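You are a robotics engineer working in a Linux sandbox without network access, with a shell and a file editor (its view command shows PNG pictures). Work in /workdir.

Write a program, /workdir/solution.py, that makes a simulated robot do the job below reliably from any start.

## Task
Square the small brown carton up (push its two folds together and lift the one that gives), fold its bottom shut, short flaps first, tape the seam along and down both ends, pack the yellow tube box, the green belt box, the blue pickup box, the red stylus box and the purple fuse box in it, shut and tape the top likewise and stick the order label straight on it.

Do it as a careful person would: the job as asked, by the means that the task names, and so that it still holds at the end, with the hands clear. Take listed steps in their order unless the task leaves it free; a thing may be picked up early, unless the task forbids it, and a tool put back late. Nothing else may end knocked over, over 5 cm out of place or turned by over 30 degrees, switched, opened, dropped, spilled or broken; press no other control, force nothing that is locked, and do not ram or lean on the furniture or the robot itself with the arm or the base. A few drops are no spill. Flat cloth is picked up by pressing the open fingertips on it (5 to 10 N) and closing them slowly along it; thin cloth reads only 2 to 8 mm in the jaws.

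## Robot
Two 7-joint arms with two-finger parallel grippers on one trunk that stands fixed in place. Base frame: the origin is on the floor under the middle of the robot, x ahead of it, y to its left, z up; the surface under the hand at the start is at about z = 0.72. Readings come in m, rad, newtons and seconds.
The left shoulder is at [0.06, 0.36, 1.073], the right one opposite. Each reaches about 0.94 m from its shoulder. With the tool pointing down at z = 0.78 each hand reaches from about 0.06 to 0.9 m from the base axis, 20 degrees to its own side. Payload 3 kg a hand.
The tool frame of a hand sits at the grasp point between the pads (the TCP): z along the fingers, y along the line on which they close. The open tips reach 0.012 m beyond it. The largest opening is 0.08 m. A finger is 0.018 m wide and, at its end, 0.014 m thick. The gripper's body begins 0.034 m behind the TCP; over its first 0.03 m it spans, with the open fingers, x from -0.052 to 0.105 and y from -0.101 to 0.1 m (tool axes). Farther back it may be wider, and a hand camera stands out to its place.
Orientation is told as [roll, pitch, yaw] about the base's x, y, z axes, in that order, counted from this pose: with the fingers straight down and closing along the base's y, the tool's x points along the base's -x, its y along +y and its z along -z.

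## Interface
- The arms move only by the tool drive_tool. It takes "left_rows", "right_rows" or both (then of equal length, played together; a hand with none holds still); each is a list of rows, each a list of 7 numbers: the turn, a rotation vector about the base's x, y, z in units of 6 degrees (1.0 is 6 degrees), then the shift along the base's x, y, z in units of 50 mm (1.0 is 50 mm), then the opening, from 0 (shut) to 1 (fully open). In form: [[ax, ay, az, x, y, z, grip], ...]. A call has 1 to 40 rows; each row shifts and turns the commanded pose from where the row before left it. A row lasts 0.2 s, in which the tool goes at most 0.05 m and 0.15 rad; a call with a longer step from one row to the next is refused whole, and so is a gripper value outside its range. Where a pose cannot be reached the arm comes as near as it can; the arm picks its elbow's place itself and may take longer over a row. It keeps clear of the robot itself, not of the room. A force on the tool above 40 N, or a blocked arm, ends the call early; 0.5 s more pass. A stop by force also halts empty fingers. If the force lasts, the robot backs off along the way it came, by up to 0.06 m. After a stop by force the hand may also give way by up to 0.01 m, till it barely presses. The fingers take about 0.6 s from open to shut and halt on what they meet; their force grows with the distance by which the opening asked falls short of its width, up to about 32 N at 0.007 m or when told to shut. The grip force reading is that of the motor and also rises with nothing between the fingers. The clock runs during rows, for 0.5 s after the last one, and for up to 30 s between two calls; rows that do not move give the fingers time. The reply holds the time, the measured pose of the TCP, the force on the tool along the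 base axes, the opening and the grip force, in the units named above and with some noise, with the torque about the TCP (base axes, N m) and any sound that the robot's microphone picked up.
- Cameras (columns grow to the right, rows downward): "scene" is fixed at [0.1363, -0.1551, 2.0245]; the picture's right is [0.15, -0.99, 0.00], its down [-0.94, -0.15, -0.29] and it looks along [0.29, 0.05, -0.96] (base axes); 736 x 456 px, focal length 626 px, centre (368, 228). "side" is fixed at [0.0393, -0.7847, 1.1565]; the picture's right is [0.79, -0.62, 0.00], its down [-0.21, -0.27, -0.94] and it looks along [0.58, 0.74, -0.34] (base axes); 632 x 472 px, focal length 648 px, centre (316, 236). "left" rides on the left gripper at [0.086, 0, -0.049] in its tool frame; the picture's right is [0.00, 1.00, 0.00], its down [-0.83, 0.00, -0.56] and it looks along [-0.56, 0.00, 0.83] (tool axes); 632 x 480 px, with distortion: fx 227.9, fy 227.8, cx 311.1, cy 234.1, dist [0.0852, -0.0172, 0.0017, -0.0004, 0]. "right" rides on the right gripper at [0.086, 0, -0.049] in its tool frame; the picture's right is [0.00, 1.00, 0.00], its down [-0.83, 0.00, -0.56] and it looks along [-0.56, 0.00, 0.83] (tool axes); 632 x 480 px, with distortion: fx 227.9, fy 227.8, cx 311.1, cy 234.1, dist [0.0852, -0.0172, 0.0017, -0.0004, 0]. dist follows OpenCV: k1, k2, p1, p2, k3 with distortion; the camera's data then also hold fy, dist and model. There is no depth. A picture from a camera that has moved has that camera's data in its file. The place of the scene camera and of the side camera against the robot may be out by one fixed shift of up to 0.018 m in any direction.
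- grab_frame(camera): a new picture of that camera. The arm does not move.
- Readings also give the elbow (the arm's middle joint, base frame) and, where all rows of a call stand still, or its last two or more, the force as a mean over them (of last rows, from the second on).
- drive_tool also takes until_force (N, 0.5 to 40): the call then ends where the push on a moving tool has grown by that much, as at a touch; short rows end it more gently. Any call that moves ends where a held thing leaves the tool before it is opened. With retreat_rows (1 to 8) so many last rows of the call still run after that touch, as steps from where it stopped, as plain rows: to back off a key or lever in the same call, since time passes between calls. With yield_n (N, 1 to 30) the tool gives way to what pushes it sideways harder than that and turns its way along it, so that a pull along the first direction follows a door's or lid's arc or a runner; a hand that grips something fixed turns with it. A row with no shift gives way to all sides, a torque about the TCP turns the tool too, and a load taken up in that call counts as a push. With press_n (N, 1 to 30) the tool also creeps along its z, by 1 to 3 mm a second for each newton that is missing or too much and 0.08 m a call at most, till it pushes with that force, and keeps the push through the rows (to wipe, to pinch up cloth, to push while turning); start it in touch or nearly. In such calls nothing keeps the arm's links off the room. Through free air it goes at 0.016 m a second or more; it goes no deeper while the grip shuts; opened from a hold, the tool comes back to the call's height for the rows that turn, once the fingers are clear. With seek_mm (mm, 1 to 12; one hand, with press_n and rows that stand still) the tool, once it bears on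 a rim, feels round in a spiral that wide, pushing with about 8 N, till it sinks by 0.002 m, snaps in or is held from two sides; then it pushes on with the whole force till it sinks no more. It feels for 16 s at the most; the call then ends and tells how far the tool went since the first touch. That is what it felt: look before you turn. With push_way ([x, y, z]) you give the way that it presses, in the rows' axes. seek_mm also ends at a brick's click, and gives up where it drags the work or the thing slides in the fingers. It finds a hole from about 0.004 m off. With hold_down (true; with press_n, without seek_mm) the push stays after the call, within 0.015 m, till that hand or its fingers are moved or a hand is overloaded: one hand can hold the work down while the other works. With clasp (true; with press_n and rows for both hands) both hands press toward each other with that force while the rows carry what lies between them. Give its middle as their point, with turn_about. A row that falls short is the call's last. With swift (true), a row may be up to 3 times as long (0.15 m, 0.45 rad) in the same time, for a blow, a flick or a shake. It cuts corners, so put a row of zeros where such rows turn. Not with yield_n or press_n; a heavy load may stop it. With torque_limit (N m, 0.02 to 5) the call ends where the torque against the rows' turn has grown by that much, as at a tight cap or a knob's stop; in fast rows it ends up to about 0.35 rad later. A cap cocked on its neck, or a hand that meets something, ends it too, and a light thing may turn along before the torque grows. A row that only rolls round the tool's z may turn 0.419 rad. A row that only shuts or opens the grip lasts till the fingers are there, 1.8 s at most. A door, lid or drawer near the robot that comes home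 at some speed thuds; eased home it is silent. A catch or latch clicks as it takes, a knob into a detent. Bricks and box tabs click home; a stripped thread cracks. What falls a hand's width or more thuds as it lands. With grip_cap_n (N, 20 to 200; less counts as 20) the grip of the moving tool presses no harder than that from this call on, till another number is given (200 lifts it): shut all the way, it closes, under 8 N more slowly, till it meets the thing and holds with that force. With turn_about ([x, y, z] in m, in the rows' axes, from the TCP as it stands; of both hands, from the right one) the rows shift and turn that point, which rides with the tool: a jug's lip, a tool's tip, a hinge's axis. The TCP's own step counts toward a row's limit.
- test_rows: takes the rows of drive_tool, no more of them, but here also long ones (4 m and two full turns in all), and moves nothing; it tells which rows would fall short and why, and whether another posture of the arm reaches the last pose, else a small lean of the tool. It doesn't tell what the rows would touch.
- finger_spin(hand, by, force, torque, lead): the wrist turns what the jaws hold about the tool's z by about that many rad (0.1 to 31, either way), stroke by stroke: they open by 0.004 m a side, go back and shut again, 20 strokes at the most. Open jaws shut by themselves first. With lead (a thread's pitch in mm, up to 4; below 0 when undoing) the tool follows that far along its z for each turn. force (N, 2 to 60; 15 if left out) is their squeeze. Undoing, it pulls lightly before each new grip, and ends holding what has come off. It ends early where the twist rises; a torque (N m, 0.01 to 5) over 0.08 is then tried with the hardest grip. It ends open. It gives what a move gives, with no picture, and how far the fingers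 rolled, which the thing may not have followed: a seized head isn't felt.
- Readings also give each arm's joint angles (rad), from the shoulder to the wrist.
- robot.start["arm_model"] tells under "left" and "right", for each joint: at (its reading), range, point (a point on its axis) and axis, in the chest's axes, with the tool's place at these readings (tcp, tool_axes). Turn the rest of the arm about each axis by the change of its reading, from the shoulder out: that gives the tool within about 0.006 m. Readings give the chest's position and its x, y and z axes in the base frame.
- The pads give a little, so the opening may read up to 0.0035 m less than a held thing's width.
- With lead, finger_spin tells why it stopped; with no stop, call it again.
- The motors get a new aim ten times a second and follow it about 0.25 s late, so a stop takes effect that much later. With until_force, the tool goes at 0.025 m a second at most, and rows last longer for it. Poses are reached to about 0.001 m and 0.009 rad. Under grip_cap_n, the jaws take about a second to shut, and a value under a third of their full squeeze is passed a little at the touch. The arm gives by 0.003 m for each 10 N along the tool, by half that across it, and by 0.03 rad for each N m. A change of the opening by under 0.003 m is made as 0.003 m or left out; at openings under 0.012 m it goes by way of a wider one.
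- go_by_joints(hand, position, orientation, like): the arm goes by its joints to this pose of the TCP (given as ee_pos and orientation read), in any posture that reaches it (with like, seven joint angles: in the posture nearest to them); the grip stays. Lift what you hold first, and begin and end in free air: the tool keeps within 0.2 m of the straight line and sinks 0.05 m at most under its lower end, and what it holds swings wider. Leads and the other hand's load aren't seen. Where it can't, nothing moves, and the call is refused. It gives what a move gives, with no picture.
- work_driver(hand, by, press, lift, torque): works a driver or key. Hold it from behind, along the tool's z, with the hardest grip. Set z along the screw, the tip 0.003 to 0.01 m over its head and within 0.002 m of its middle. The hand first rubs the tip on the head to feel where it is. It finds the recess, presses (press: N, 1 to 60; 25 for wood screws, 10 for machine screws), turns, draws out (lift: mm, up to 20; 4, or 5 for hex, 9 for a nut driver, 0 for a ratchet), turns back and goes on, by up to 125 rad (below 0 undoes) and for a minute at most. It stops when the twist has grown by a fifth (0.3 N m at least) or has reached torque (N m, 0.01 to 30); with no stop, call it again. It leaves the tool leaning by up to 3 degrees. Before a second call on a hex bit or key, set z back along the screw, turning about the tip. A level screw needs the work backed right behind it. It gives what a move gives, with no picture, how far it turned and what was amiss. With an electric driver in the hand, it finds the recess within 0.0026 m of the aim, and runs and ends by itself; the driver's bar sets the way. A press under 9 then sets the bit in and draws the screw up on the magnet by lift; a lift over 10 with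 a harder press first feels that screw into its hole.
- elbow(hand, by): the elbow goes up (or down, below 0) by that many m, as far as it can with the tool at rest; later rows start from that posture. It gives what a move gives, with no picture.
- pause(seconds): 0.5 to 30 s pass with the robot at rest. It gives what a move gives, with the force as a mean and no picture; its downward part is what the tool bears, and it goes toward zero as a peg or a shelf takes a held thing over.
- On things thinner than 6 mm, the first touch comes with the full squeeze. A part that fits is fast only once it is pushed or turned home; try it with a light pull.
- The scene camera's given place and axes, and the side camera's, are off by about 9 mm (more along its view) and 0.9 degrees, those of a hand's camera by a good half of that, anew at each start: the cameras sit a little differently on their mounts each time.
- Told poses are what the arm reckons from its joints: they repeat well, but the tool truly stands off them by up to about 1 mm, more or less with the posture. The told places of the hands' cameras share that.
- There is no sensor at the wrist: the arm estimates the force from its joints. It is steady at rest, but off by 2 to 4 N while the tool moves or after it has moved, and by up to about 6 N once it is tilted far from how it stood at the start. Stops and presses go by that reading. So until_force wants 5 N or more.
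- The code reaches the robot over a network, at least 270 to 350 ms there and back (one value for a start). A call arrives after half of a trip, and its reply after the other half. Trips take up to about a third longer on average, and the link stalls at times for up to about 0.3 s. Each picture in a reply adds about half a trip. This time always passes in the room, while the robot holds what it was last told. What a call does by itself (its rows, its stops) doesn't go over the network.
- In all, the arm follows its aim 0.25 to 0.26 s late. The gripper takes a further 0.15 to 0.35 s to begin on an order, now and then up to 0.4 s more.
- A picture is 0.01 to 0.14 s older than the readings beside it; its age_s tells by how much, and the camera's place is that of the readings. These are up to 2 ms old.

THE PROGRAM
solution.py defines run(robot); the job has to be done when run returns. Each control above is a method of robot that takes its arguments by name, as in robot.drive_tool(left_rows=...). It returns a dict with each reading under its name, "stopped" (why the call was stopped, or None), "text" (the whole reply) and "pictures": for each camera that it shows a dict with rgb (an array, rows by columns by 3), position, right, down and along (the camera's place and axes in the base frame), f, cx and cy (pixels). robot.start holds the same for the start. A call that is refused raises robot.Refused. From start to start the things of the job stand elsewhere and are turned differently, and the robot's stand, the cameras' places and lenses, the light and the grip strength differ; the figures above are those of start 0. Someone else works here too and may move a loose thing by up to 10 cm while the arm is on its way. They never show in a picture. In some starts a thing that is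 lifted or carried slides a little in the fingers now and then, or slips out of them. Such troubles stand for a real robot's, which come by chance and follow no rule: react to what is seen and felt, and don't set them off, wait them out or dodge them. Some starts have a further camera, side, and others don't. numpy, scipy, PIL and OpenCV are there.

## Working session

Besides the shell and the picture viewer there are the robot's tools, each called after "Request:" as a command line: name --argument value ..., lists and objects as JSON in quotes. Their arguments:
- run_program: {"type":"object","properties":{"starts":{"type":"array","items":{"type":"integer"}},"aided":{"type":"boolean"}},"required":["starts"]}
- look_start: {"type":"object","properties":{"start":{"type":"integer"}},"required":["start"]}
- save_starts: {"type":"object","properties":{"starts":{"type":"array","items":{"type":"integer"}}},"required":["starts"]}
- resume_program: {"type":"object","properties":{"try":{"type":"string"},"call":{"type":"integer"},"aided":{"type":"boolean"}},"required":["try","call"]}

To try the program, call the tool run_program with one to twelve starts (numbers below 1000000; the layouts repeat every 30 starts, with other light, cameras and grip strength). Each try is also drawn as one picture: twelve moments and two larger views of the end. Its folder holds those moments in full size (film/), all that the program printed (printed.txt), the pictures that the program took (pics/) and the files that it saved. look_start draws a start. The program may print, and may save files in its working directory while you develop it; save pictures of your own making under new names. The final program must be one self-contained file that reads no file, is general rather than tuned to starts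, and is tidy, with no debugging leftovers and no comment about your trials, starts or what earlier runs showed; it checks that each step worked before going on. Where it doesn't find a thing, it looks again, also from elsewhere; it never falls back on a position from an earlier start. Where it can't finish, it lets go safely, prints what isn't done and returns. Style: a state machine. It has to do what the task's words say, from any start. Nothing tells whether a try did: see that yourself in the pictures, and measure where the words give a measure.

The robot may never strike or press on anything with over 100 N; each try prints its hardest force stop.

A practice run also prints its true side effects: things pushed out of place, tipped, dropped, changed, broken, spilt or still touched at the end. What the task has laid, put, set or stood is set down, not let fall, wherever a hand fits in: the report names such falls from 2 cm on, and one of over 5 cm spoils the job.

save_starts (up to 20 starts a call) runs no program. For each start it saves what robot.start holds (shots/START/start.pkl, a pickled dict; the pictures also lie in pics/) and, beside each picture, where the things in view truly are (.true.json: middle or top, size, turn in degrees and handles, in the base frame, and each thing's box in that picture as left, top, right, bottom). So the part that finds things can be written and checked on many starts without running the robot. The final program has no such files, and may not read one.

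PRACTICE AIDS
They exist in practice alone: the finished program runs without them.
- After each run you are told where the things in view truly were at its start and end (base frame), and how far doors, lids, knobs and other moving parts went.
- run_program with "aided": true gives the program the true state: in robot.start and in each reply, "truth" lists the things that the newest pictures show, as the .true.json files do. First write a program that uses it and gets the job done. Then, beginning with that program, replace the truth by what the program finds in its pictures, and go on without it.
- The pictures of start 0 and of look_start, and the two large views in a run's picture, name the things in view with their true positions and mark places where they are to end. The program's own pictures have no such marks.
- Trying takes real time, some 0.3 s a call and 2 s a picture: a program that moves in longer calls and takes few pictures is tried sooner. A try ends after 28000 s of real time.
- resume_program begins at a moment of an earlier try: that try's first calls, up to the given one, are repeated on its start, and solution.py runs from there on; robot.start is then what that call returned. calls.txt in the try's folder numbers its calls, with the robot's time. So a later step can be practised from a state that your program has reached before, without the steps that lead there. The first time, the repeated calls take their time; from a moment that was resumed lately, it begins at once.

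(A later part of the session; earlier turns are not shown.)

```bash
cd /workdir; wc -l src/*.py; cat build.sh; cat src/60_job.py
```

```text
   154 src/00_head.py
   219 src/10_arms.py
   133 src/20_things.py
   133 src/25_fit.py
   448 src/30_eyes.py
   140 src/40_grasps.py
   225 src/50_paths.py
   801 src/60_job.py
  2253 total
#!/bin/bash
# build.sh [dev hook files...] -> solution.py ; prog.py is always the plain program
cd /workdir; cat src/[0-6]*.py > dev/prog.py; cat dev/prog.py "$@" > solution.py; python3 -m py_compile solution.py
# ----------------------------------------------------------------------------------------- job

SQUARE_UP, FOLD_BOTTOM, TAPE_BOTTOM, PACK, FOLD_TOP, TAPE_TOP, STOW_GUN, STICK_LABEL = STEPS = (
    "square the carton up", "fold its bottom shut", "tape its bottom", "pack the boxes",
    "fold its top shut", "tape its top", "put the tape gun back", "stick the label on")
TRIES = {"assess": 60, "pack": 18, "clear": 6, "square": 6, "fold_short": 7, "fold_long": 7,
         "pin": 8, "inspect_flaps": 12, "tape": 9, "inspect_tape": 9, "stow_gun": 5}
OTHER_TRIES = 4


class Job:
    """The state machine: each state is a method that returns the name of the next one."""

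    def __init__(self, robot):
        self.arms = Arms(robot)
        self.eyes = Eyes(self.arms)
        self.board = self.carton = None
        self.boxes = dict.fromkeys(ITEMS)   # those still to be packed, as last seen
        self.done = set()
        self.strips = Counter()     # of tape, by the carton's posture
        self.inspected = set()      # the postures in which taping is over
        self.gun_home = None        # where the tape gun first lay
        self.gun_slide = None       # how far it has slid in the right hand, while that holds it
        self.box_origin = None      # where the left hand took the box that it holds
        self.visits = Counter()

    def run(self, state):
        """Go from state to state; after any trouble, let go and look at the carton anew."""
        while state != "finished":
            self.visits[state] += 1
            if self.visits[state] > TRIES.get(state, OTHER_TRIES):
                print(f"Giving up: '{state}' did not succeed.")
                break
            try:
                state = getattr(self, state)()
            except (Trouble, ValueError) as trouble:    # the latter from a fit that breaks down
                print(f"In '{state}': {trouble}")
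                self.withdraw()
                state = "assess" if self.carton else "survey"
        missing = [step for step in STEPS if step not in self.done]
        if missing:
            self.withdraw()
            print("Not done: " + "; ".join(missing) + ".")
        else:
            print("The carton is packed, taped and labelled.")

    # Looking

    def survey(self):
        """Find the board, calibrate the hand cameras on it, and find the carton and the boxes."""
        arms, eyes = self.arms, self.eyes
        elsewhere = vec(0.04, 0, 0.03) * (self.visits["survey"] - 1)
        arms.travel(*(Pose(vec(0.44, y, 1.06) + elsewhere, downward(-X), OPEN)
                      for y in (0.14, -0.32)))
        views = eyes.look(*HANDS)
        board = eyes.find_board(views)
        if board is None:
            raise Trouble("the board is not in sight")
        middle = Carton("lying", *board.point(-0.02, 0.04, 0)[:2], 0, 88)
        arms.travel(lookout(middle, 1), lookout(middle, -1))
        views += eyes.look(*HANDS)
        arms.travel(Pose(board.point(-0.06, 0.25, 0.24), downward(-X), OPEN),
                    Pose(board.point(-0.09, -0.19, 0.25), downward(-X), OPEN))
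        views += eyes.look(*HANDS)
        views, self.board, self.carton = eyes.calibrate(views, board)
        for name in ITEMS:
            self.boxes[name] = eyes.find_box(views, name, self.board)
        return self.next_step()

    def assess(self):
        """Look at the carton from both sides and choose what to do with it."""
        sealed = TAPE_TOP in self.done
        for distance, up in ((0.15, 0.0), (0.22, 0.06), (0.14, 0.14)):
            self.arms.travel(*(lookout(self.carton, side, distance) + Z * up for side in (1, -1)))
            carton = self.eyes.find_carton(self.eyes.look(*HANDS), self.carton, self.board, sealed)
            if carton:
                self.carton = carton
                return self.next_step()
        raise Trouble("the carton is not in sight")

    def see_carton(self, views, flaps_known=False):
        """Measure the carton again in the middle of a step."""
        carton = self.eyes.find_carton(views, self.carton, self.board, flaps_known)
        if carton is None or carton.posture != self.carton.posture:
            raise Trouble("the carton does not stand as it should")
        self.carton = carton

    def next_step(self):
        """The state that the carton, as last seen, calls for."""
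        carton = self.carton
        short, long = carton.flaps[:2], carton.flaps[2:]
        if carton.posture == "lying":
            if self.crowded():
                return "clear"
            if abs(carton.skew) > SQUARE:
                return "square"
            self.done.add(SQUARE_UP)
            return "stand"
        if carton.posture == "on end":
            return "set_upright"
        upright = carton.posture == "upright"
        if min(long) > FOLDED:
            self.done.add(FOLD_TOP if upright else FOLD_BOTTOM)
            if carton.posture not in self.inspected:
                return "inspect_tape"
            if STOW_GUN not in self.done and self.visits["stow_gun"] < (5 if upright else 2):
                return "stow_gun"
            return "label" if upright else "tip_over"
        if upright and self.boxes:
            return "pack" if max(long) < -60 else "clear" if self.crowded() else "spread"
        if min(long) > 27:
            return "pin"
        return "fold_short" if min(short) < 50 else "fold_long"

    def withdraw(self):
        """Set down what the hands hold, let go and take both hands up."""
        raising = (functools.partial(self.raise_hand, hand) for hand in HANDS)
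        for attempt in (self.return_gun, self.return_box, self.lower_loads, *raising):
            try:
                attempt()
            except Trouble as trouble:
                print(f"While withdrawing: {trouble}")
        self.gun_slide = self.box_origin = None
        self.arms.settle(*HANDS)

    def lower_loads(self):
        """Lower each hand that still holds something till its load rests."""
        for hand in filter(self.arms.holds, HANDS):
            low = self.arms.aim[hand].at_height(BOARD_TOP + 0.02)
            self.arms.move(**{hand: [low.but(speed=GENTLE)]}, until_force=6)

    def raise_hand(self, hand):
        pose = self.arms.aim[hand].but(opening=min(OPEN, self.arms.width(hand) + 0.01))
        clear = pose + Z * 0.05 if pose.R[2, 2] < -0.85 else pose.back(0.05)
        rising = [clear.but(speed=SLOW), clear.at_height(1.06)] if pose.p[2] < 1.0 else []
        self.arms.move(**{hand: [pose.but(wait=0.2)] + rising}, grip_cap_n=FULL_GRIP)

    # Erecting

    def workplace(self, posture):
        """The carton at the place on the board where both arms get at it best."""
        x, y = self.board.p[:2]
        if posture == "upright":        # a low carton has to be farther from the leaflet
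            ahead = np.interp(x, [0.46, 0.51], [-0.062, -0.055])
            best = np.interp(x, [0.46, 0.51, 0.66], [-0.01, 0.03, -0.04])
        else:
            ahead = np.interp(x, [0.46, 0.51, 0.61], [-0.015, -0.022, -0.055])
            best = np.interp(x, [0.51, 0.66], [0.03, -0.04])
        left = np.clip(best - y, 0.02, 0.08)
        x, y, _ = self.board.point(ahead, left, 0)
        return Carton(posture, x, y, np.interp(x, [0.405, 0.44, 0.555, 0.605], [124, 121, 99, 89]))

    def square(self):
        """Open the flat carton into a tube."""
        arms, carton = self.arms, self.carton
        left, right = opening_paths(carton)
        arms.move(left[:3], right[:3])
        if carton.skew > 82:    # the arms give the more, the farther they reach
            arms.move(left[3:4], right[3:4])
            squeeze = (arms.force("left") - arms.force("right")) @ carton.left / 2
            left, right = opening_paths(carton, 25 / np.clip(squeeze, 14, 31))
        arms.move(left[3:], right[3:])
        left, right = bending_paths(carton, arms.aim["left"])
        arms.move(left[:5], right[:5])
        if arms.force("right")[2] < 4:
            raise Trouble("the carton has slid away under the hand")
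        arms.move(left[5:], right[5:])
        shift = carton.left * WIDTH * (0.245 - sincos(carton.skew)[0] / 2)
        self.carton = replace(carton, x=carton.x + shift[0], y=carton.y + shift[1], skew=5.0)
        return "assess"

    def pinch(self, path, hand="left"):
        """Follow a path with one hand and shut it on a flap."""
        self.arms.move(**{hand: path + [path[-1].but(opening=SHUT, wait=0.4)]})
        if not 0.0015 < self.arms.width(hand) < 0.006:
            raise Trouble("the flap is not between the fingers")

    def stand(self):
        """Take the lying carton by its upper bottom flap and stand it on its head."""
        carton, goal = self.carton, self.workplace("inverted")
        goal.yaw += 4       # folding the short flaps turns it back
        start, R = carton.middle, carton.R
        s, c = sincos(carton.skew)
        grasp = Pose(start + R @ vec(WIDTH / 2 * c + CARD / 2, -WIDTH / 2 * s, HEIGHT / 2 + 0.048),
                     frame(-R[:, 2], R[:, 1]), 0.048)
        over = Pose(grasp.p + vec(-0.07, 0, 0.1), rot(R[:, 1], 45) @ grasp.R, 0.048)
        self.arms.move([Pose(over.p + vec(0.05, 0.1, 0.06), downward(-X), 0.048)],
                       [lookout(goal, -1, 0.3)])
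        self.arms.unwind("left", over + Z * 0.03, ELBOW_AHEAD)
        self.pinch([grasp.back(0.05), grasp.but(speed=0.08)])

        def held(pitch, share, z, **how):
            Q = rot(Z, (goal.yaw - carton.yaw) * share) @ rot(R[:, 1], pitch)
            place = start + (goal.middle - start) * min(1, pitch / 90)
            return carried(grasp, start, vec(place[0], place[1], z), Q, **how)

        low = goal.middle[2]
        down = held(90, 1, low, speed=GENTLE)
        self.arms.move([held(0, 0, start[2] + 0.04, speed=SLOW), held(20, 0.05, 0.88),
                        held(45, 0.15, 0.89), held(70, 0.3, 0.88), held(90, 0.45, 0.868),
                        held(90, 1, 0.865), held(90, 1, low + 0.012, speed=SLOW), down,
                        down.but(opening=0.032, wait=0.2), (down + Z * 0.07).but(speed=0.15)])
        self.carton = replace(goal, skew=carton.skew)
        return "assess"

    def tip_over(self):
        """Tilt the taped carton away, pinch the flap that rises, and lay the carton on its end."""
        arms, carton, tilt = self.arms, self.carton, 27
        left, near = carton.left, carton.near
        foot = vec(carton.x, carton.y, BOARD_TOP)
        edge, Q = foot - near * 0.099, rot(left, tilt)

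        def pressing(angle, press, **how):
            point = edge + rot(left, angle) @ (near * 0.028 - left * 0.01 + Z * (0.157 - press))
            return tip(point, downward(-near), 0.048, x=-FINGER_EDGE, **how)

        grasp = Pose(edge + Q @ near * 0.196 + left * LONG_HINGE - near * 0.028 - Z * 0.011,
                     frame(-near, Z), 0.032)
        over = Pose(grasp.p + near * 0.06 + Z * 0.15, rot(left, 45) @ grasp.R, 0.032)
        arms.move([Pose(over.p + Z * 0.07 + left * 0.05, downward(azimuth(carton.yaw - 45))), over,
                   grasp.back(0.08) + Z * 0.03, grasp.back(0.08)],
                  [None, pressing(0, -0.12) - left * 0.1, pressing(0, -0.06)])
        arms.move(right=[pressing(0, -0.012, speed=0.08, wait=0.2)])
        arms.settle("right")
        arms.move(right=[pressing(0, 0.004, speed=GENTLE, wait=0.2)])
        arms.move(right=[pressing(angle, 0.004, speed=0.06)
                         for angle in (3, 6, 10, 15, 20, 24, tilt)])
        self.pinch([grasp.back(0.04).but(speed=0.15), grasp.but(speed=0.06)])
        goal = self.workplace("on end")
        start = edge + Q @ (foot + Z * 0.0785 - edge)
        end = goal.middle

        def held(angle, place, **how):
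            share = (angle - tilt) / (90 - tilt)
            R = rot(Z, wrap(goal.yaw - carton.yaw) * share) @ rot(left, angle - tilt)
            return carried(grasp, start, place, R, **how)

        down = held(90, end, speed=GENTLE)
        arms.move([None, None, held(tilt, start + Z * 0.02), held(60, end + Z * 0.055),
                   held(90, end + Z * 0.03), held(90, end + Z * 0.012), down,
                   down.but(opening=0.032, wait=0.2), down.back(0.06).but(speed=0.15)],
                  [pressing(tilt, 0) + Z * 0.05 - left * 0.02, lookout(carton, -1, 0.3)])
        x, y, _ = end - goal.near * 0.0335
        self.carton = replace(goal, x=x, y=y, skew=-carton.skew)
        return "set_upright"

    def set_upright(self):
        """Pinch a top flap of the carton that lies on its end and stand it on its bottom."""
        carton, goal = self.carton, self.workplace("upright")
        left, near = carton.left, carton.near
        start, end = carton.middle + near * 0.0335, goal.middle + Z * 0.0335
        grasp = Pose(start + near * 0.063 + left * LONG_HINGE + Z * 0.019,
                     rot(left, 10) @ frame(-near, Z), 0.048)

        def held(angle, place, **how):
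            R = rot(Z, wrap(goal.yaw - carton.yaw) * angle / 90) @ rot(left, angle)
            return carried(grasp, start, place, R, **how)

        self.pinch([carried(grasp.back(0.065), start, start + Z * 0.06, rot(left, 20),
                            opening=0.048), grasp.back(0.055), grasp.but(speed=0.08)])
        down = held(90, end, speed=GENTLE)
        self.arms.move([held(0, start + Z * 0.04), held(45, (start + end) / 2 + Z * 0.063),
                        held(90, end + Z * 0.055), held(90, end + Z * 0.012), down,
                        down.but(opening=0.024, wait=0.2), down.back(0.1).but(speed=0.15)])
        self.carton = replace(goal, skew=carton.skew)
        return "assess"

    # Flaps

    def fold_short(self):
        """Bend the short flaps in so far that they stay about level."""
        carton = self.carton
        peak, hold = (106, 3.0) if carton.posture == "upright" else (120, 1.0)
        side = 1 if carton.y > -0.1 or carton.x < 0.54 else -1
        worker, other = HANDS[::side]
        self.arms.move(**{other: [lookout(carton, -side, 0.28)]})
        for end, angle in ((-1, carton.flaps[1]), (1, carton.flaps[0])):
            if angle < 50:
                self.arms.move(**{worker: short_flap_path(carton, side, end, peak, hold)})
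        self.carton = replace(carton, flaps=(62, 62) + carton.flaps[2:])
        return "assess"

    def fold_long(self):
        """Fold the long flaps over the short ones, one hand always holding down what is shut."""
        arms, carton = self.arms, self.carton
        left, upright = carton.left, carton.posture == "upright"
        if upright:
< truncated lines 301-515 >
...."""
        carton = self.carton
        poses = []
        for side in (1, -1):
            way = unit(carton.left * 0.6 - carton.near) * side
            poses.append(Pose(carton.point(0, 0, 0.14) + way * 0.15, downward(way), OPEN))
        self.arms.travel(*poses)
        views = self.eyes.look(*HANDS)
        self.see_carton(views)
        self.arms.travel(lookout(carton, 1), lookout(carton, -1))
        if min(self.carton.flaps[2:]) > FOLDED:
            if self.eyes.taped(views, replace(self.carton, flaps=ALL_SHUT)):
                self.done.add(TAPE_TOP if carton.posture == "upright" else TAPE_BOTTOM)
            elif self.strips[carton.posture] < 3:
                print("The tape is not complete; laying another strip.")
                return "pin"
            self.inspected.add(carton.posture)
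        return self.next_step()

    # Boxes

    def obstacles(self, but, carton=None):
        others = [box for name, box in self.boxes.items() if box and name != but]
        return furniture(self.board) + (carton or self.carton).panels() + others

    def in_the_way(self, box):
        """Whether a box lies where the carton or the hands around it have to go."""
        if self.carton.posture == "lying" and self.carton.skew > SQUARE:
            if min(clearance(pose, [box]) for pose in opening_paths(self.carton)[0]) < 0.001:
                return True
        edge = max(0.235, self.workplace("upright").y - self.board.p[1] + 0.15)
        return ((box.corners() - self.board.p) @ self.board.R[:, 1]).min() < edge

    def crowded(self):
        """Whether a box that is still to be packed is in the way, or may be."""
        return any(box is None or self.in_the_way(box) for box in self.boxes.values())

    def search_box(self, name):
        """Look over the board till a box is found, and note where others have got to."""
        for x, y in ((-0.06, 0.28), (0.05, 0.4), (-0.16, 0.4), (0.0, 0.1), (-0.12, -0.05)):
            self.arms.travel(Pose(self.board.point(x, y, 0.3), downward(-X), OPEN))
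            views = self.eyes.look("left")
            for other, known in self.boxes.items():
                seen = self.eyes.find_box(views, other, self.board)
                if seen and (known is None or np.linalg.norm(seen.p - known.p) > 0.025):
                    self.boxes[other] = seen
            if self.boxes[name]:
                return self.boxes[name]
        raise Trouble(f"the {name} is not in sight")

    def hover(self, name, grips):
        """Go above a box with the best of some grips that the arm can take, and look at it again.

        Returns that grip, or None if there is none.
        """
        views = []
        for _ in range(3):
            box = self.boxes[name] or self.search_box(name)
            for grip in ranked(grips(box), box, self.obstacles(name))[:12]:
                pose = grip.pose(box)
                above = pose.back(0.09)
                path = [above.at_height(max(above.p[2], 0.95)), above]
                if self.arms.reaches("left", path + [pose]):
                    break
            else:
                return None
            self.arms.move(path)
            self.arms.settle("left")
            views = views[-1:] + self.eyes.look("left")
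            seen = self.eyes.find_box(views, name, self.board, box)
            self.boxes[name] = seen
            if (seen and np.abs(seen.corners() - box.corners()).max() < 0.012
                    and clearance(grip.pose(seen), self.obstacles(name)) > 0):
                return grip
            self.arms.move(path[:1])
        raise Trouble(f"the {name} is not where it was seen")

    def pick(self, name, grip):
        """Take the box under the left hand and lift it."""
        arms, box = self.arms, self.boxes[name]
        pose = grip.pose(box)
        arms.move([pose.back(0.03)])
        self.boxes[name] = None
        if arms.move([pose.but(speed=GENTLE)], until_force=8):
            raise Trouble(f"the fingers met something at the {name}")
        arms.move([pose.but(opening=SHUT, wait=0.4)], grip_cap_n=LIGHT_GRIP)
        if abs(arms.width("left") - grip.width(box)) > 0.006:
            raise Trouble(f"the {name} is not between the fingers")
        self.box_origin = Pose(pose.p, pose.R)
        arms.move([(self.box_origin + Z * 0.03).but(speed=SLOW), self.box_origin.at_height(0.93)])

    def put(self, pose):
        """Set the box in the left hand down, and rise from it."""
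        arms = self.arms
        arms.move([(pose + Z * 0.02).but(speed=0.15)])
        arms.move([pose.but(speed=GENTLE)], until_force=7)
        self.box_origin = None
        free = arms.aim["left"].but(opening=arms.width("left") + 0.01)
        arms.move([free.but(wait=0.2), free.back(0.03).but(speed=SLOW),
                   free.back(0.03).at_height(0.96)], grip_cap_n=FULL_GRIP)

    def return_box(self):
        """Set the box in the left hand down where it was taken, if there is one."""
        if self.box_origin and self.arms.holds("left"):
            self.arms.move([self.arms.aim["left"].at_height(0.94), self.box_origin.at_height(0.94)])
            self.put(self.box_origin)

    def parking(self, name, box, grip):
        """Free places beside the work for a held box, as it would lie there, the best first."""
        later = replace(self.workplace("upright"), flaps=(0, 0, -80, -80))
        obstacles = self.obstacles(name) + later.panels()
        level, item = replace(grip, roll=0.0, yaw=0.0), ITEMS[name]
        places = []
        for x, y, yaw in itertools.product(np.linspace(-0.11, 0.115, 6), (0.3, 0.34, 0.46, 0.52),
                                           (0, -90, 180)):
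            floor = self.board.point(x, y, 0 if y < BOARD_SIZE[1] / 2 else TABLE_TOP - BOARD_TOP)
            spot = resting(floor, rot(Z, yaw - 90 * grip.quarter_turns + 180) @ turn(grip.lean),
                           box.size)
            gap = min(block.distance(spot.p) for block in obstacles[2:]) - max(box.size) / 2
            if gap < 0.012 or self.in_the_way(spot):
                continue
            cost = effort(level.pose(spot), obstacles)
            later_grips = packing_grips(spot, item) if item.lies_flat(box) else [level]
            if cost is not None and ranked(later_grips, spot, obstacles):
                places.append((cost + np.linalg.norm(spot.p - box.p) - min(gap, 0.035) * 40, spot))
        return [(spot, level.pose(spot)) for _, spot in sorted(places, key=FIRST)]

    def draw_box(self, name):
        """Draw a box that the hand cannot take nearer, with the fingertips on its top."""
        arms, box = self.arms, self.boxes[name]
        way = azimuth(bearing(LEFT_SHOULDER - box.p))
        if arms.aim["left"].p[2] < 0.94:
            arms.move([arms.aim["left"].at_height(0.95)])
        for touch in drawing_touches(box, way, self.obstacles(name))[:20]:
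            path = [touch + Z * 0.12 + way * 0.06, touch + Z * 0.015]
            if arms.reaches("left", path + [touch - Z * 0.006]):
                break
        else:
            raise Trouble(f"there is no way to take the {name}")
        arms.move(path)
        self.boxes[name] = None
        arms.move([(touch - Z * 0.006).but(speed=0.01)], until_force=6)
        pressed = arms.aim["left"].but(opening=SHUT, speed=GENTLE) - Z * 0.002
        arms.move([pressed, pressed + way * 0.035, pressed + way * 0.035 + Z * 0.01,
                   path[0] + way * 0.05])

    def shift_box(self, name, grip):
        """Move the box under the hand to a place where it is out of the way and easy to take."""
        box = self.boxes[name]
        places = self.parking(name, box, grip) if grip else []
        for spot, pose in places:
            taking = grip.pose(box)
            path = [taking, taking.at_height(0.93), pose.at_height(0.93), pose]
            if self.arms.reaches("left", path):
                break
        else:
            return self.draw_box(name)
        self.pick(name, grip)
        pose = (pose + Z * 0.001).but(opening=None)
        self.arms.move([pose.at_height(0.93)])
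        self.put(pose)
        self.boxes[name] = None if any(grip.lean) else spot

    def clear(self):
        """Move the boxes out of the space that the work needs."""
        self.arms.move(right=[lookout(self.carton, -1, 0.3).but(R=downward(-X))])
        for name, box in list(self.boxes.items()):
            if self.in_the_way(box or self.search_box(name)):
                self.shift_box(name, self.hover(name, moving_grips))
        return "assess"

    def pack(self):
        """Put the next box in its place in the carton."""
        arms = self.arms
        name = next(iter(self.boxes))
        item = ITEMS[name]
        if np.linalg.norm(arms.aim["right"].p - lookout(self.carton, -1, 0.25).p) > 0.03:
            arms.move(right=[lookout(self.carton, -1, 0.25)])
        if self.boxes[name] is None and self.lies_inside(name):     # it slipped into the carton
            return self.count_packed(name)
        grip = self.hover(name, lambda box: (
            packing_grips if item.lies_flat(box) else turning_grips)(box, item))
        if grip is None or any(grip.lean):
            grip = grip or self.hover(name, moving_grips)
            box = self.boxes[name]
            if grip is None and min(part.distance(box.p) for part in self.carton.panels()) < 0.08:
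                return "raise_flaps"
            self.shift_box(name, grip)
            return "pack"

        def place(carton):
            reach = packing_reach(item)
            z = BOARD_TOP + 2 * CARD + item.base + item.size[2] + 0.001 - grip.depth + FINGER_TIP
            pose = Pose(carton.point(item.left, reach), downward(carton.near * -np.sign(reach)))
            return pose.at_height(max(z, carton.rim - 0.031))

        self.pick(name, grip)
        arms.move([place(self.carton).at_height(0.94)])
        arms.settle("left")
        self.see_carton(self.eyes.look(*HANDS), flaps_known=True)
        self.put(place(self.carton))
        arms.settle("left")
        if not (self.eyes.shows_inside(self.eyes.look("left"), self.carton, name)
                or self.lies_inside(name)):
            raise Trouble(f"the {name} is not in the carton")
        return self.count_packed(name)

    def lies_inside(self, name):
        """Look into the carton for a box, from the near end and from the side."""
        for way in (self.carton.near, self.carton.left):
            self.arms.travel(Pose(self.carton.point(0, 0, 0.16) - way * 0.05, downward(way), OPEN))
            if self.eyes.shows_inside(self.eyes.look("left"), self.carton, name):
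                return True
        return False

    def count_packed(self, name):
        del self.boxes[name]
        if self.boxes:
            return "pack"
        self.done.add(PACK)
        return "assess"

    # Label

    def label(self):
        """Lay the label beside the seam with the right hand, and pin its free end with the left."""
        arms, carton = self.arms, self.carton
        left, near = carton.left, carton.near
        for x, z, camera_side in ((-0.02, 0.24, -Y), (0.03, 0.2, -X)):
            arms.travel(right=Pose(self.board.point(x, -0.208, z), downward(camera_side), OPEN))
            label = self.eyes.find_label(self.eyes.look("right"), self.board)
            if label:
                break
        else:
            return "press_label"        # it has left the feeder, so it may lie on the carton
        middle, way = carton.point(0.036, 0, 0.002), azimuth(min(carton.yaw - 45, 72))
        pin = tip(middle - near * 0.028, downward(way, 35), SHUT, x=FINGER_EDGE)
        arms.travel(pin + way * 0.12 + Z * 0.12, elbow_swing=1.0)
        grasp = tip(label.point(-0.033, 0, 0.001), label.R @ rot(Y, 50) @ frame(X, -Y), 0.032)
        shut = grasp.but(opening=SHUT, speed=0.01)
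        arms.move(right=[grasp.back(0.06) + Z * 0.05, grasp.back(0.03).but(speed=SLOW),
                         grasp.but(speed=0.05, wait=0.2)])
        peeling = ((0, 0), (0.005, 0.01), (0.0055, 0.013), (0.006, 0.016), (0.007, 0.019),
                   (0.008, 0.026))      # with a rest at each place, as glue lets go slowly
        arms.move(right=[(shut + vec(x, 0, z)).but(wait=0.4) for x, z in peeling])
        s, c = sincos(50)
        R = frame(-near * c - Z * s, -left)

        def laying(angle, up=0.0, **how):
            sine, cosine = sincos(angle)
            return tip(middle - near * 0.045 + 0.06 * (near * cosine + Z * sine)
                       + 0.019 * (near * c + Z * s) + Z * up, R, **how)

        arms.move([None, None, None, pin + way * 0.07 + Z * 0.07],
                  [(shut + vec(0.01, 0, 0.035)).but(speed=0.06),
                   (shut + vec(-0.05, 0, 0.12)).but(speed=0.15),
                   laying(55, 0.05), laying(55, 0.008)])
        laid = laying(2, speed=0.06, wait=0.2)
        arms.move([None] * 5 + [(pin + way * 0.005 + Z * 0.012).but(speed=SLOW, wait=0.2),
                                (pin - Z * 0.004).but(speed=GENTLE, wait=0.2)],
                  [laying(angle, speed=0.06) for angle in (55, 40, 25, 12)] + [laid])
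        free = laid.but(opening=0.01, speed=0.02, wait=0.4)
        arms.move(right=[free] + [free + near * d + Z * 0.002 for d in (0.006, 0.012, 0.025)]
                  + [(free + near * 0.04 + Z * 0.02).but(speed=0.06, wait=0),
                     (free + near * 0.04 + Z * 0.15 - left * 0.2).but(speed=FAST, wait=0)])
        arms.move([(pin + Z * 0.025).but(speed=SLOW), pin + Z * 0.08])
        return "press_label"

    def see_label(self):
        """The label where it lies on the carton."""
        for distance, up in ((0.15, 0.0), (0.13, 0.05), (0.2, 0.0)):
            self.arms.travel(*(lookout(self.carton, side, distance) + Z * up for side in (1, -1)))
            views = self.eyes.look(*HANDS)
            self.see_carton(views, flaps_known=True)
            label = self.eyes.find_laid_label(views, self.carton)
            if label:
                return label
        raise Trouble("the label is not on the carton")

    def press_label(self):
        """Press the label on at three spots along its middle."""
        label, path = self.see_label(), []
        for along in (-0.03, 0.0, 0.03):
            press = tip(label.point(along, 0, -0.001), downward(self.carton.left), SHUT)
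            path += [press + Z * 0.02, (press + Z * 0.008).but(speed=SLOW),
                     (press - Z * 0.003).but(speed=0.012, wait=0.4),
                     (press + Z * 0.02).but(speed=SLOW)]
        self.arms.move(right=[lookout(self.carton, -1, 0.25)])
        self.arms.move([path[0] + Z * 0.04, *path, path[-1] + Z * 0.08])
        return "inspect_label"

    def inspect_label(self):
        """See that the label lies on the carton, in line with its edges."""
        if abs(wrap(bearing(self.see_label().R[:, 0]) - self.carton.yaw, 90)) < 8:
            self.done.add(STICK_LABEL)
        return "finished"


def run(robot):
    Job(robot).run("survey")
```

```bash
cd /workdir; sed -n 300,520p src/60_job.py
```

```text
        hold = tip(carton.point(0.029, 0, 0.001 - SHORT_DROP), downward(left, 12), OPEN,
                   x=FINGER_EDGE, speed=0.08)
        arms.move([(hold + Z * 0.1).but(speed=FAST), (hold + Z * 0.04).but(speed=0.15), hold],
                  rising)
        arms.move([(hold + Z * 0.04 + left * 0.005).but(speed=FAST),
                   (hold + Z * 0.1 + left * 0.05).but(speed=FAST)], [None, None] + shutting)
        if upright:     # the left flap lies too far out for the pin to get behind it
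            arms.move(sweeping_path(carton, 1, 60, lambda angle: -0.03)
                      + [long_flap_push(carton, 1, 30, -0.03, gap=0.02, speed=FAST)])
            arms.travel(Pose(carton.point(0.14, 0.04, 0.14), downward(azimuth(carton.yaw + 45), 5)),
                        elbow_swing=math.pi)
        arms.move(pinning)
        lifted = (shutting[-1] + Z * 0.03 - left * 0.01).but(speed=SLOW)
        arms.move(right=[lifted, (lifted + Z * 0.09 - left * 0.12).but(speed=FAST)])
        self.carton = replace(carton, flaps=ALL_SHUT)
        return "inspect_flaps"

    def pin(self):
        """Hold the long flaps down again, a finger on each, after they were let go."""
        carton, held_by_tape = self.carton, min(self.carton.flaps[2:]) > FOLDED
        self.arms.move(right=[lookout(carton, -1, 0.3)])
        shutting = [straddling(carton, angle, speed=0.03) for angle in (30, 44, 55, 65, 75, 85)]
        self.arms.move([straddling(carton, 30, 0.07), straddling(carton, 30, 0.012, speed=SLOW),
                        *shutting, straddling(carton, 90, -0.007, speed=GENTLE)])
        self.carton = replace(carton, flaps=ALL_SHUT)
        return "tape" if held_by_tape else "inspect_flaps"

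    def inspect_flaps(self):
        """See from two places that the left hand holds both long flaps shut."""
        views = []
        for distance in (0.2, 0.3):
            self.arms.move(right=[lookout(self.carton, -1, distance)])
            self.arms.settle("right")
            views += self.eyes.look("right")
        self.see_carton(views)
        if min(self.carton.flaps[2:]) < FOLDED:
            raise Trouble("the long flaps are not shut")
        self.done.add(FOLD_TOP if self.carton.posture == "upright" else FOLD_BOTTOM)
        return "tape"

    def spread(self):
        """Bend the long top flaps outward, to make room for the hand that packs."""
        carton = self.carton
        self.arms.move(spreading_path(carton, 1), spreading_path(carton, -1))
        self.carton = replace(carton, flaps=carton.flaps[:2] + (-85, -85))
        return "assess"

    def raise_flaps(self):
        """Sweep the spread flaps up again, to get at a box that has come to lie under one."""
        carton, (s, c) = self.carton, sincos(self.carton.flaps[0])
        for side in (1, -1):
            worker, holder = HANDS[::side]
            hold = Pose(carton.point(-0.03 * side, SHORT_HINGE - 0.055 * s, 0.055 * c - SHORT_DROP),
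                        downward(azimuth(carton.yaw - carton.skew) * -side), 0.04)
            self.pinch([hold + Z * 0.1, hold.but(speed=0.08)], holder)
            path = sweeping_path(carton, side, 28, lambda angle: -0.03 if side > 0 else 0.04)
            self.arms.move(**{worker: path + [path[-1].but(wait=3.0), path[-1].back(0.15)]})
            self.arms.move(**{holder: [hold.but(wait=0.2), hold + Z * 0.06,
                                       lookout(carton, -side)]})
        self.carton = replace(carton, flaps=carton.flaps[:2] + (0, 0))
        return "assess"

    # Tape

    def search_gun(self):
        """Look for the gun, from one place after another."""
        for x, y, z in ((-0.03, -0.3, 0.22), (-0.1, -0.22, 0.27), (0.02, -0.22, 0.27),
                        (-0.1, -0.4, 0.27)):
            self.arms.travel(right=Pose(self.board.point(x, y, z), downward(-X), OPEN))
            gun = self.eyes.find_gun(self.eyes.look("right"), self.board)
            if gun:
                self.gun_home = self.gun_home or gun
                return gun
        raise Trouble("the tape gun is not in sight")

    def drag_gun(self, gun):
        """Slide the gun back to its place with the fingertips on its hub."""
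        start, end = (tip(place.point(*HUB), place.R @ downward(-X), 0.04)
                      for place in (gun, self.gun_home))
        self.arms.move(right=[self.arms.aim["right"] + Z * 0.03, start + Z * 0.07, start + Z * 0.01,
                              (start - Z * 0.004).but(speed=GENTLE),
                              (end - Z * 0.004).but(speed=0.04), end + Z * 0.1])

    def take_gun(self):
        """Grip the handle with a finger against the roll, which braces the gun in the hand."""
        arms = self.arms
        self.done.discard(STOW_GUN)
        for _ in range(3):
            gun = self.search_gun()
            behind = gun_grasp(gun) + gun.R[:, 0] * 0.008
            arms.move(right=[behind + Z * 0.1, behind + Z * 0.057])
            if not arms.move(right=[behind.but(speed=GENTLE)], until_force=8):
                break
            self.drag_gun(gun)
        else:
            raise Trouble("there is no room for the fingers at the gun's handle")
        grasp = gun_grasp(gun) - gun.R[:, 0] * 0.001
        arms.move(right=[grasp.but(speed=GENTLE), grasp.but(opening=SHUT, wait=0.4)])
        if abs(arms.width("right") - 0.022) > 0.004:
            raise Trouble("the gun's handle is not between the fingers")
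        self.gun_slide = np.zeros(3)
        lifting = gun_lifting(gun)
        arms.move(right=lifting + [lifting[-1].at_height(1.0) + X * 0.02, self.gun_beside()])

    def gun_beside(self):
        pose = gun_pose(self.carton, 0, 0, 0.05, 90, FAST) - self.carton.left * 0.22
        return pose.at_height(max(1.0, pose.p[2]))

    def return_gun(self):
        """Lay the gun back in its place, if the right hand has it."""
        arms = self.arms
        if self.gun_slide is None or not arms.holds("right"):
            return
        home = replace(self.gun_home, p=self.gun_home.point(self.gun_slide[0], 0, 0.001))
        now, beside = arms.aim["right"], self.gun_beside()
        steep, *lowering = gun_lifting(home)[::-1]
        down = gun_grasp(home)
        path = [steep.at_height(1.0).but(speed=FAST) + X * 0.02]
        if (now.p - beside.p) @ self.carton.left > 0.05:
            path = [now.at_height(beside.p[2] + 0.03).but(speed=SLOW), beside] + path
        laying = [steep + Z * 0.012, steep.but(speed=GENTLE), *lowering,
                  down.but(opening=SHUT, speed=GENTLE, wait=0.2), down, down + Z * 0.2]
        with suppress(OutOfReach):
            arms.move(right=path)
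        if not arms.reaches("right", laying):
            arms.unwind("right", path[-1])
        arms.move(right=laying)
        self.gun_slide = None
        arms.travel(right=Pose(home.p + vec(-0.04, 0.04, 0.28), downward(-X)))

    def stow_gun(self):
        """Make sure that the gun lies in its place."""
        gun, home = self.search_gun(), self.gun_home
        off = np.linalg.norm(gun.p - home.p)
        if off < 0.02 and np.linalg.norm(rotvec(gun.R @ home.R.T)) < 0.2:
            self.done.add(STOW_GUN)
        else:
            self.take_gun()
            self.return_gun()
        return self.next_step()

    def tape(self):
        """Run the gun up the far end, along the seam and down the near end, and cut the tape.

        On the near end the roller's push pries the jaws apart, so the grip sets how hard it can
        be: hard enough to lay tape, but not to shove the carton. A weak grip gets better leverage
        from a flatter handle, and a strong one is eased.
        """
        arms, carton = self.arms, self.carton

        def at(*place, **how):
            return gun_pose(carton, self.gun_slide, *place, **how)

        for leeway in (0.003, 0.003, 0.01, 0.01):
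            self.take_gun()
            arms.lift_elbow("right", 1.25)      # keeps the wrist off the leaflet
            arms.move(right=[at(-0.135, 0.04, 97, speed=FAST, wait=0.2)])
            slide = self.eyes.find_gun_slide()
            if slide is not None and slide[0] < leeway and abs(slide[2]) < 2 * leeway:
                self.gun_slide = slide
                arms.hold_down(15)
                arms.move(right=[at(-0.127, -0.03, 97, speed=0.12),
                                 at(-0.12, -0.064, 97, speed=SLOW),
                                 at(0.008 - END_WALL, -0.064, 97, speed=0.03),
                                 at(0.026 - END_WALL, -0.006, 97, speed=0.06),
                                 at(-0.105, 0.018, 97)])
                if "rip" in arms.heard:
                    break
            self.return_gun()
        else:
            raise Trouble("the tape does not catch")
        arms.move(right=[at(-0.088, 0.018, 88), at(-0.085, 0.009, 87, speed=GENTLE),
                         at(-0.05, 0.009, 86)])
        pin = arms.aim["left"].but(opening=OPEN)
        arms.move([pin + Z * 0.05])
        arms.settle("left")
        arms.move([pin + Z * 0.07 + carton.left * 0.14, side_pin(carton, 0.05) + carton.left * 0.04,
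                   None, side_pin(carton, 0.01, speed=SLOW),
                   side_pin(carton, -0.005, speed=GENTLE)],
                  [None, None, at(0.04, 0.0085, 85, speed=SLOW)])
        arms.hold_down(24)
        arms.move(right=[at(0.097, 0.008, 82), at(0.112, 0.009, 72),
                         at(0.124, 0.006, 52, speed=SLOW),
                         at(0.122, -0.003, 30, speed=SLOW, wait=0.2)])
        grip = arms.reading["right_grasp_force"]
        speed = np.interp(grip, [24, TAPING_GRIP], [0.14, 0.07])
        for slope in (*range(round(np.interp(grip, [22, TAPING_GRIP], [18, 30])), 29, 3), 30):
            stroke = [at(0.122, -0.003, slope), at(END_WALL - 0.006, -0.004, slope, speed=0.03),
                      at(END_WALL - 0.012 - slope * 0.0004, -0.052, slope, speed=speed, wait=0.2)]
            if slope == 30 or arms.reaches("right", stroke):
                break
        arms.move(right=stroke + [at(0.112, -0.048, 40), at(0.122, -0.05, 55)],
                  grip_cap_n=TAPING_GRIP)
        self.strips[carton.posture] += 1
        arms.move(right=[at(0.16, -0.035, 55, speed=0.15), at(0.16, 0.1, 80, speed=0.15)],
                  grip_cap_n=FULL_GRIP)
        arms.move([side_pin(carton, 0.06) + carton.left * 0.03], [None, self.gun_beside()])
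        arms.travel(lookout(carton, 1, 0.2))
        self.return_gun()
        return "inspect_tape"

    def inspect_tape(self):
        """Look at the seam and at both ends."""
        carton = self.carton
        poses = []
        for side in (1, -1):
            way = unit(carton.left * 0.6 - carton.near) * side
            poses.append(Pose(carton.point(0, 0, 0.14) + way * 0.15, downward(way), OPEN))
        self.arms.travel(*poses)
        views = self.eyes.look(*HANDS)
        self.see_carton(views)
        self.arms.travel(lookout(carton, 1), lookout(carton, -1))
        if min(self.carton.flaps[2:]) > FOLDED:
            if self.eyes.taped(views, replace(self.carton, flaps=ALL_SHUT)):
                self.done.add(TAPE_TOP if carton.posture == "upright" else TAPE_BOTTOM)
            elif self.strips[carton.posture] < 3:
                print("The tape is not complete; laying another strip.")
                return "pin"
            self.inspected.add(carton.posture)
        return self.next_step()
```

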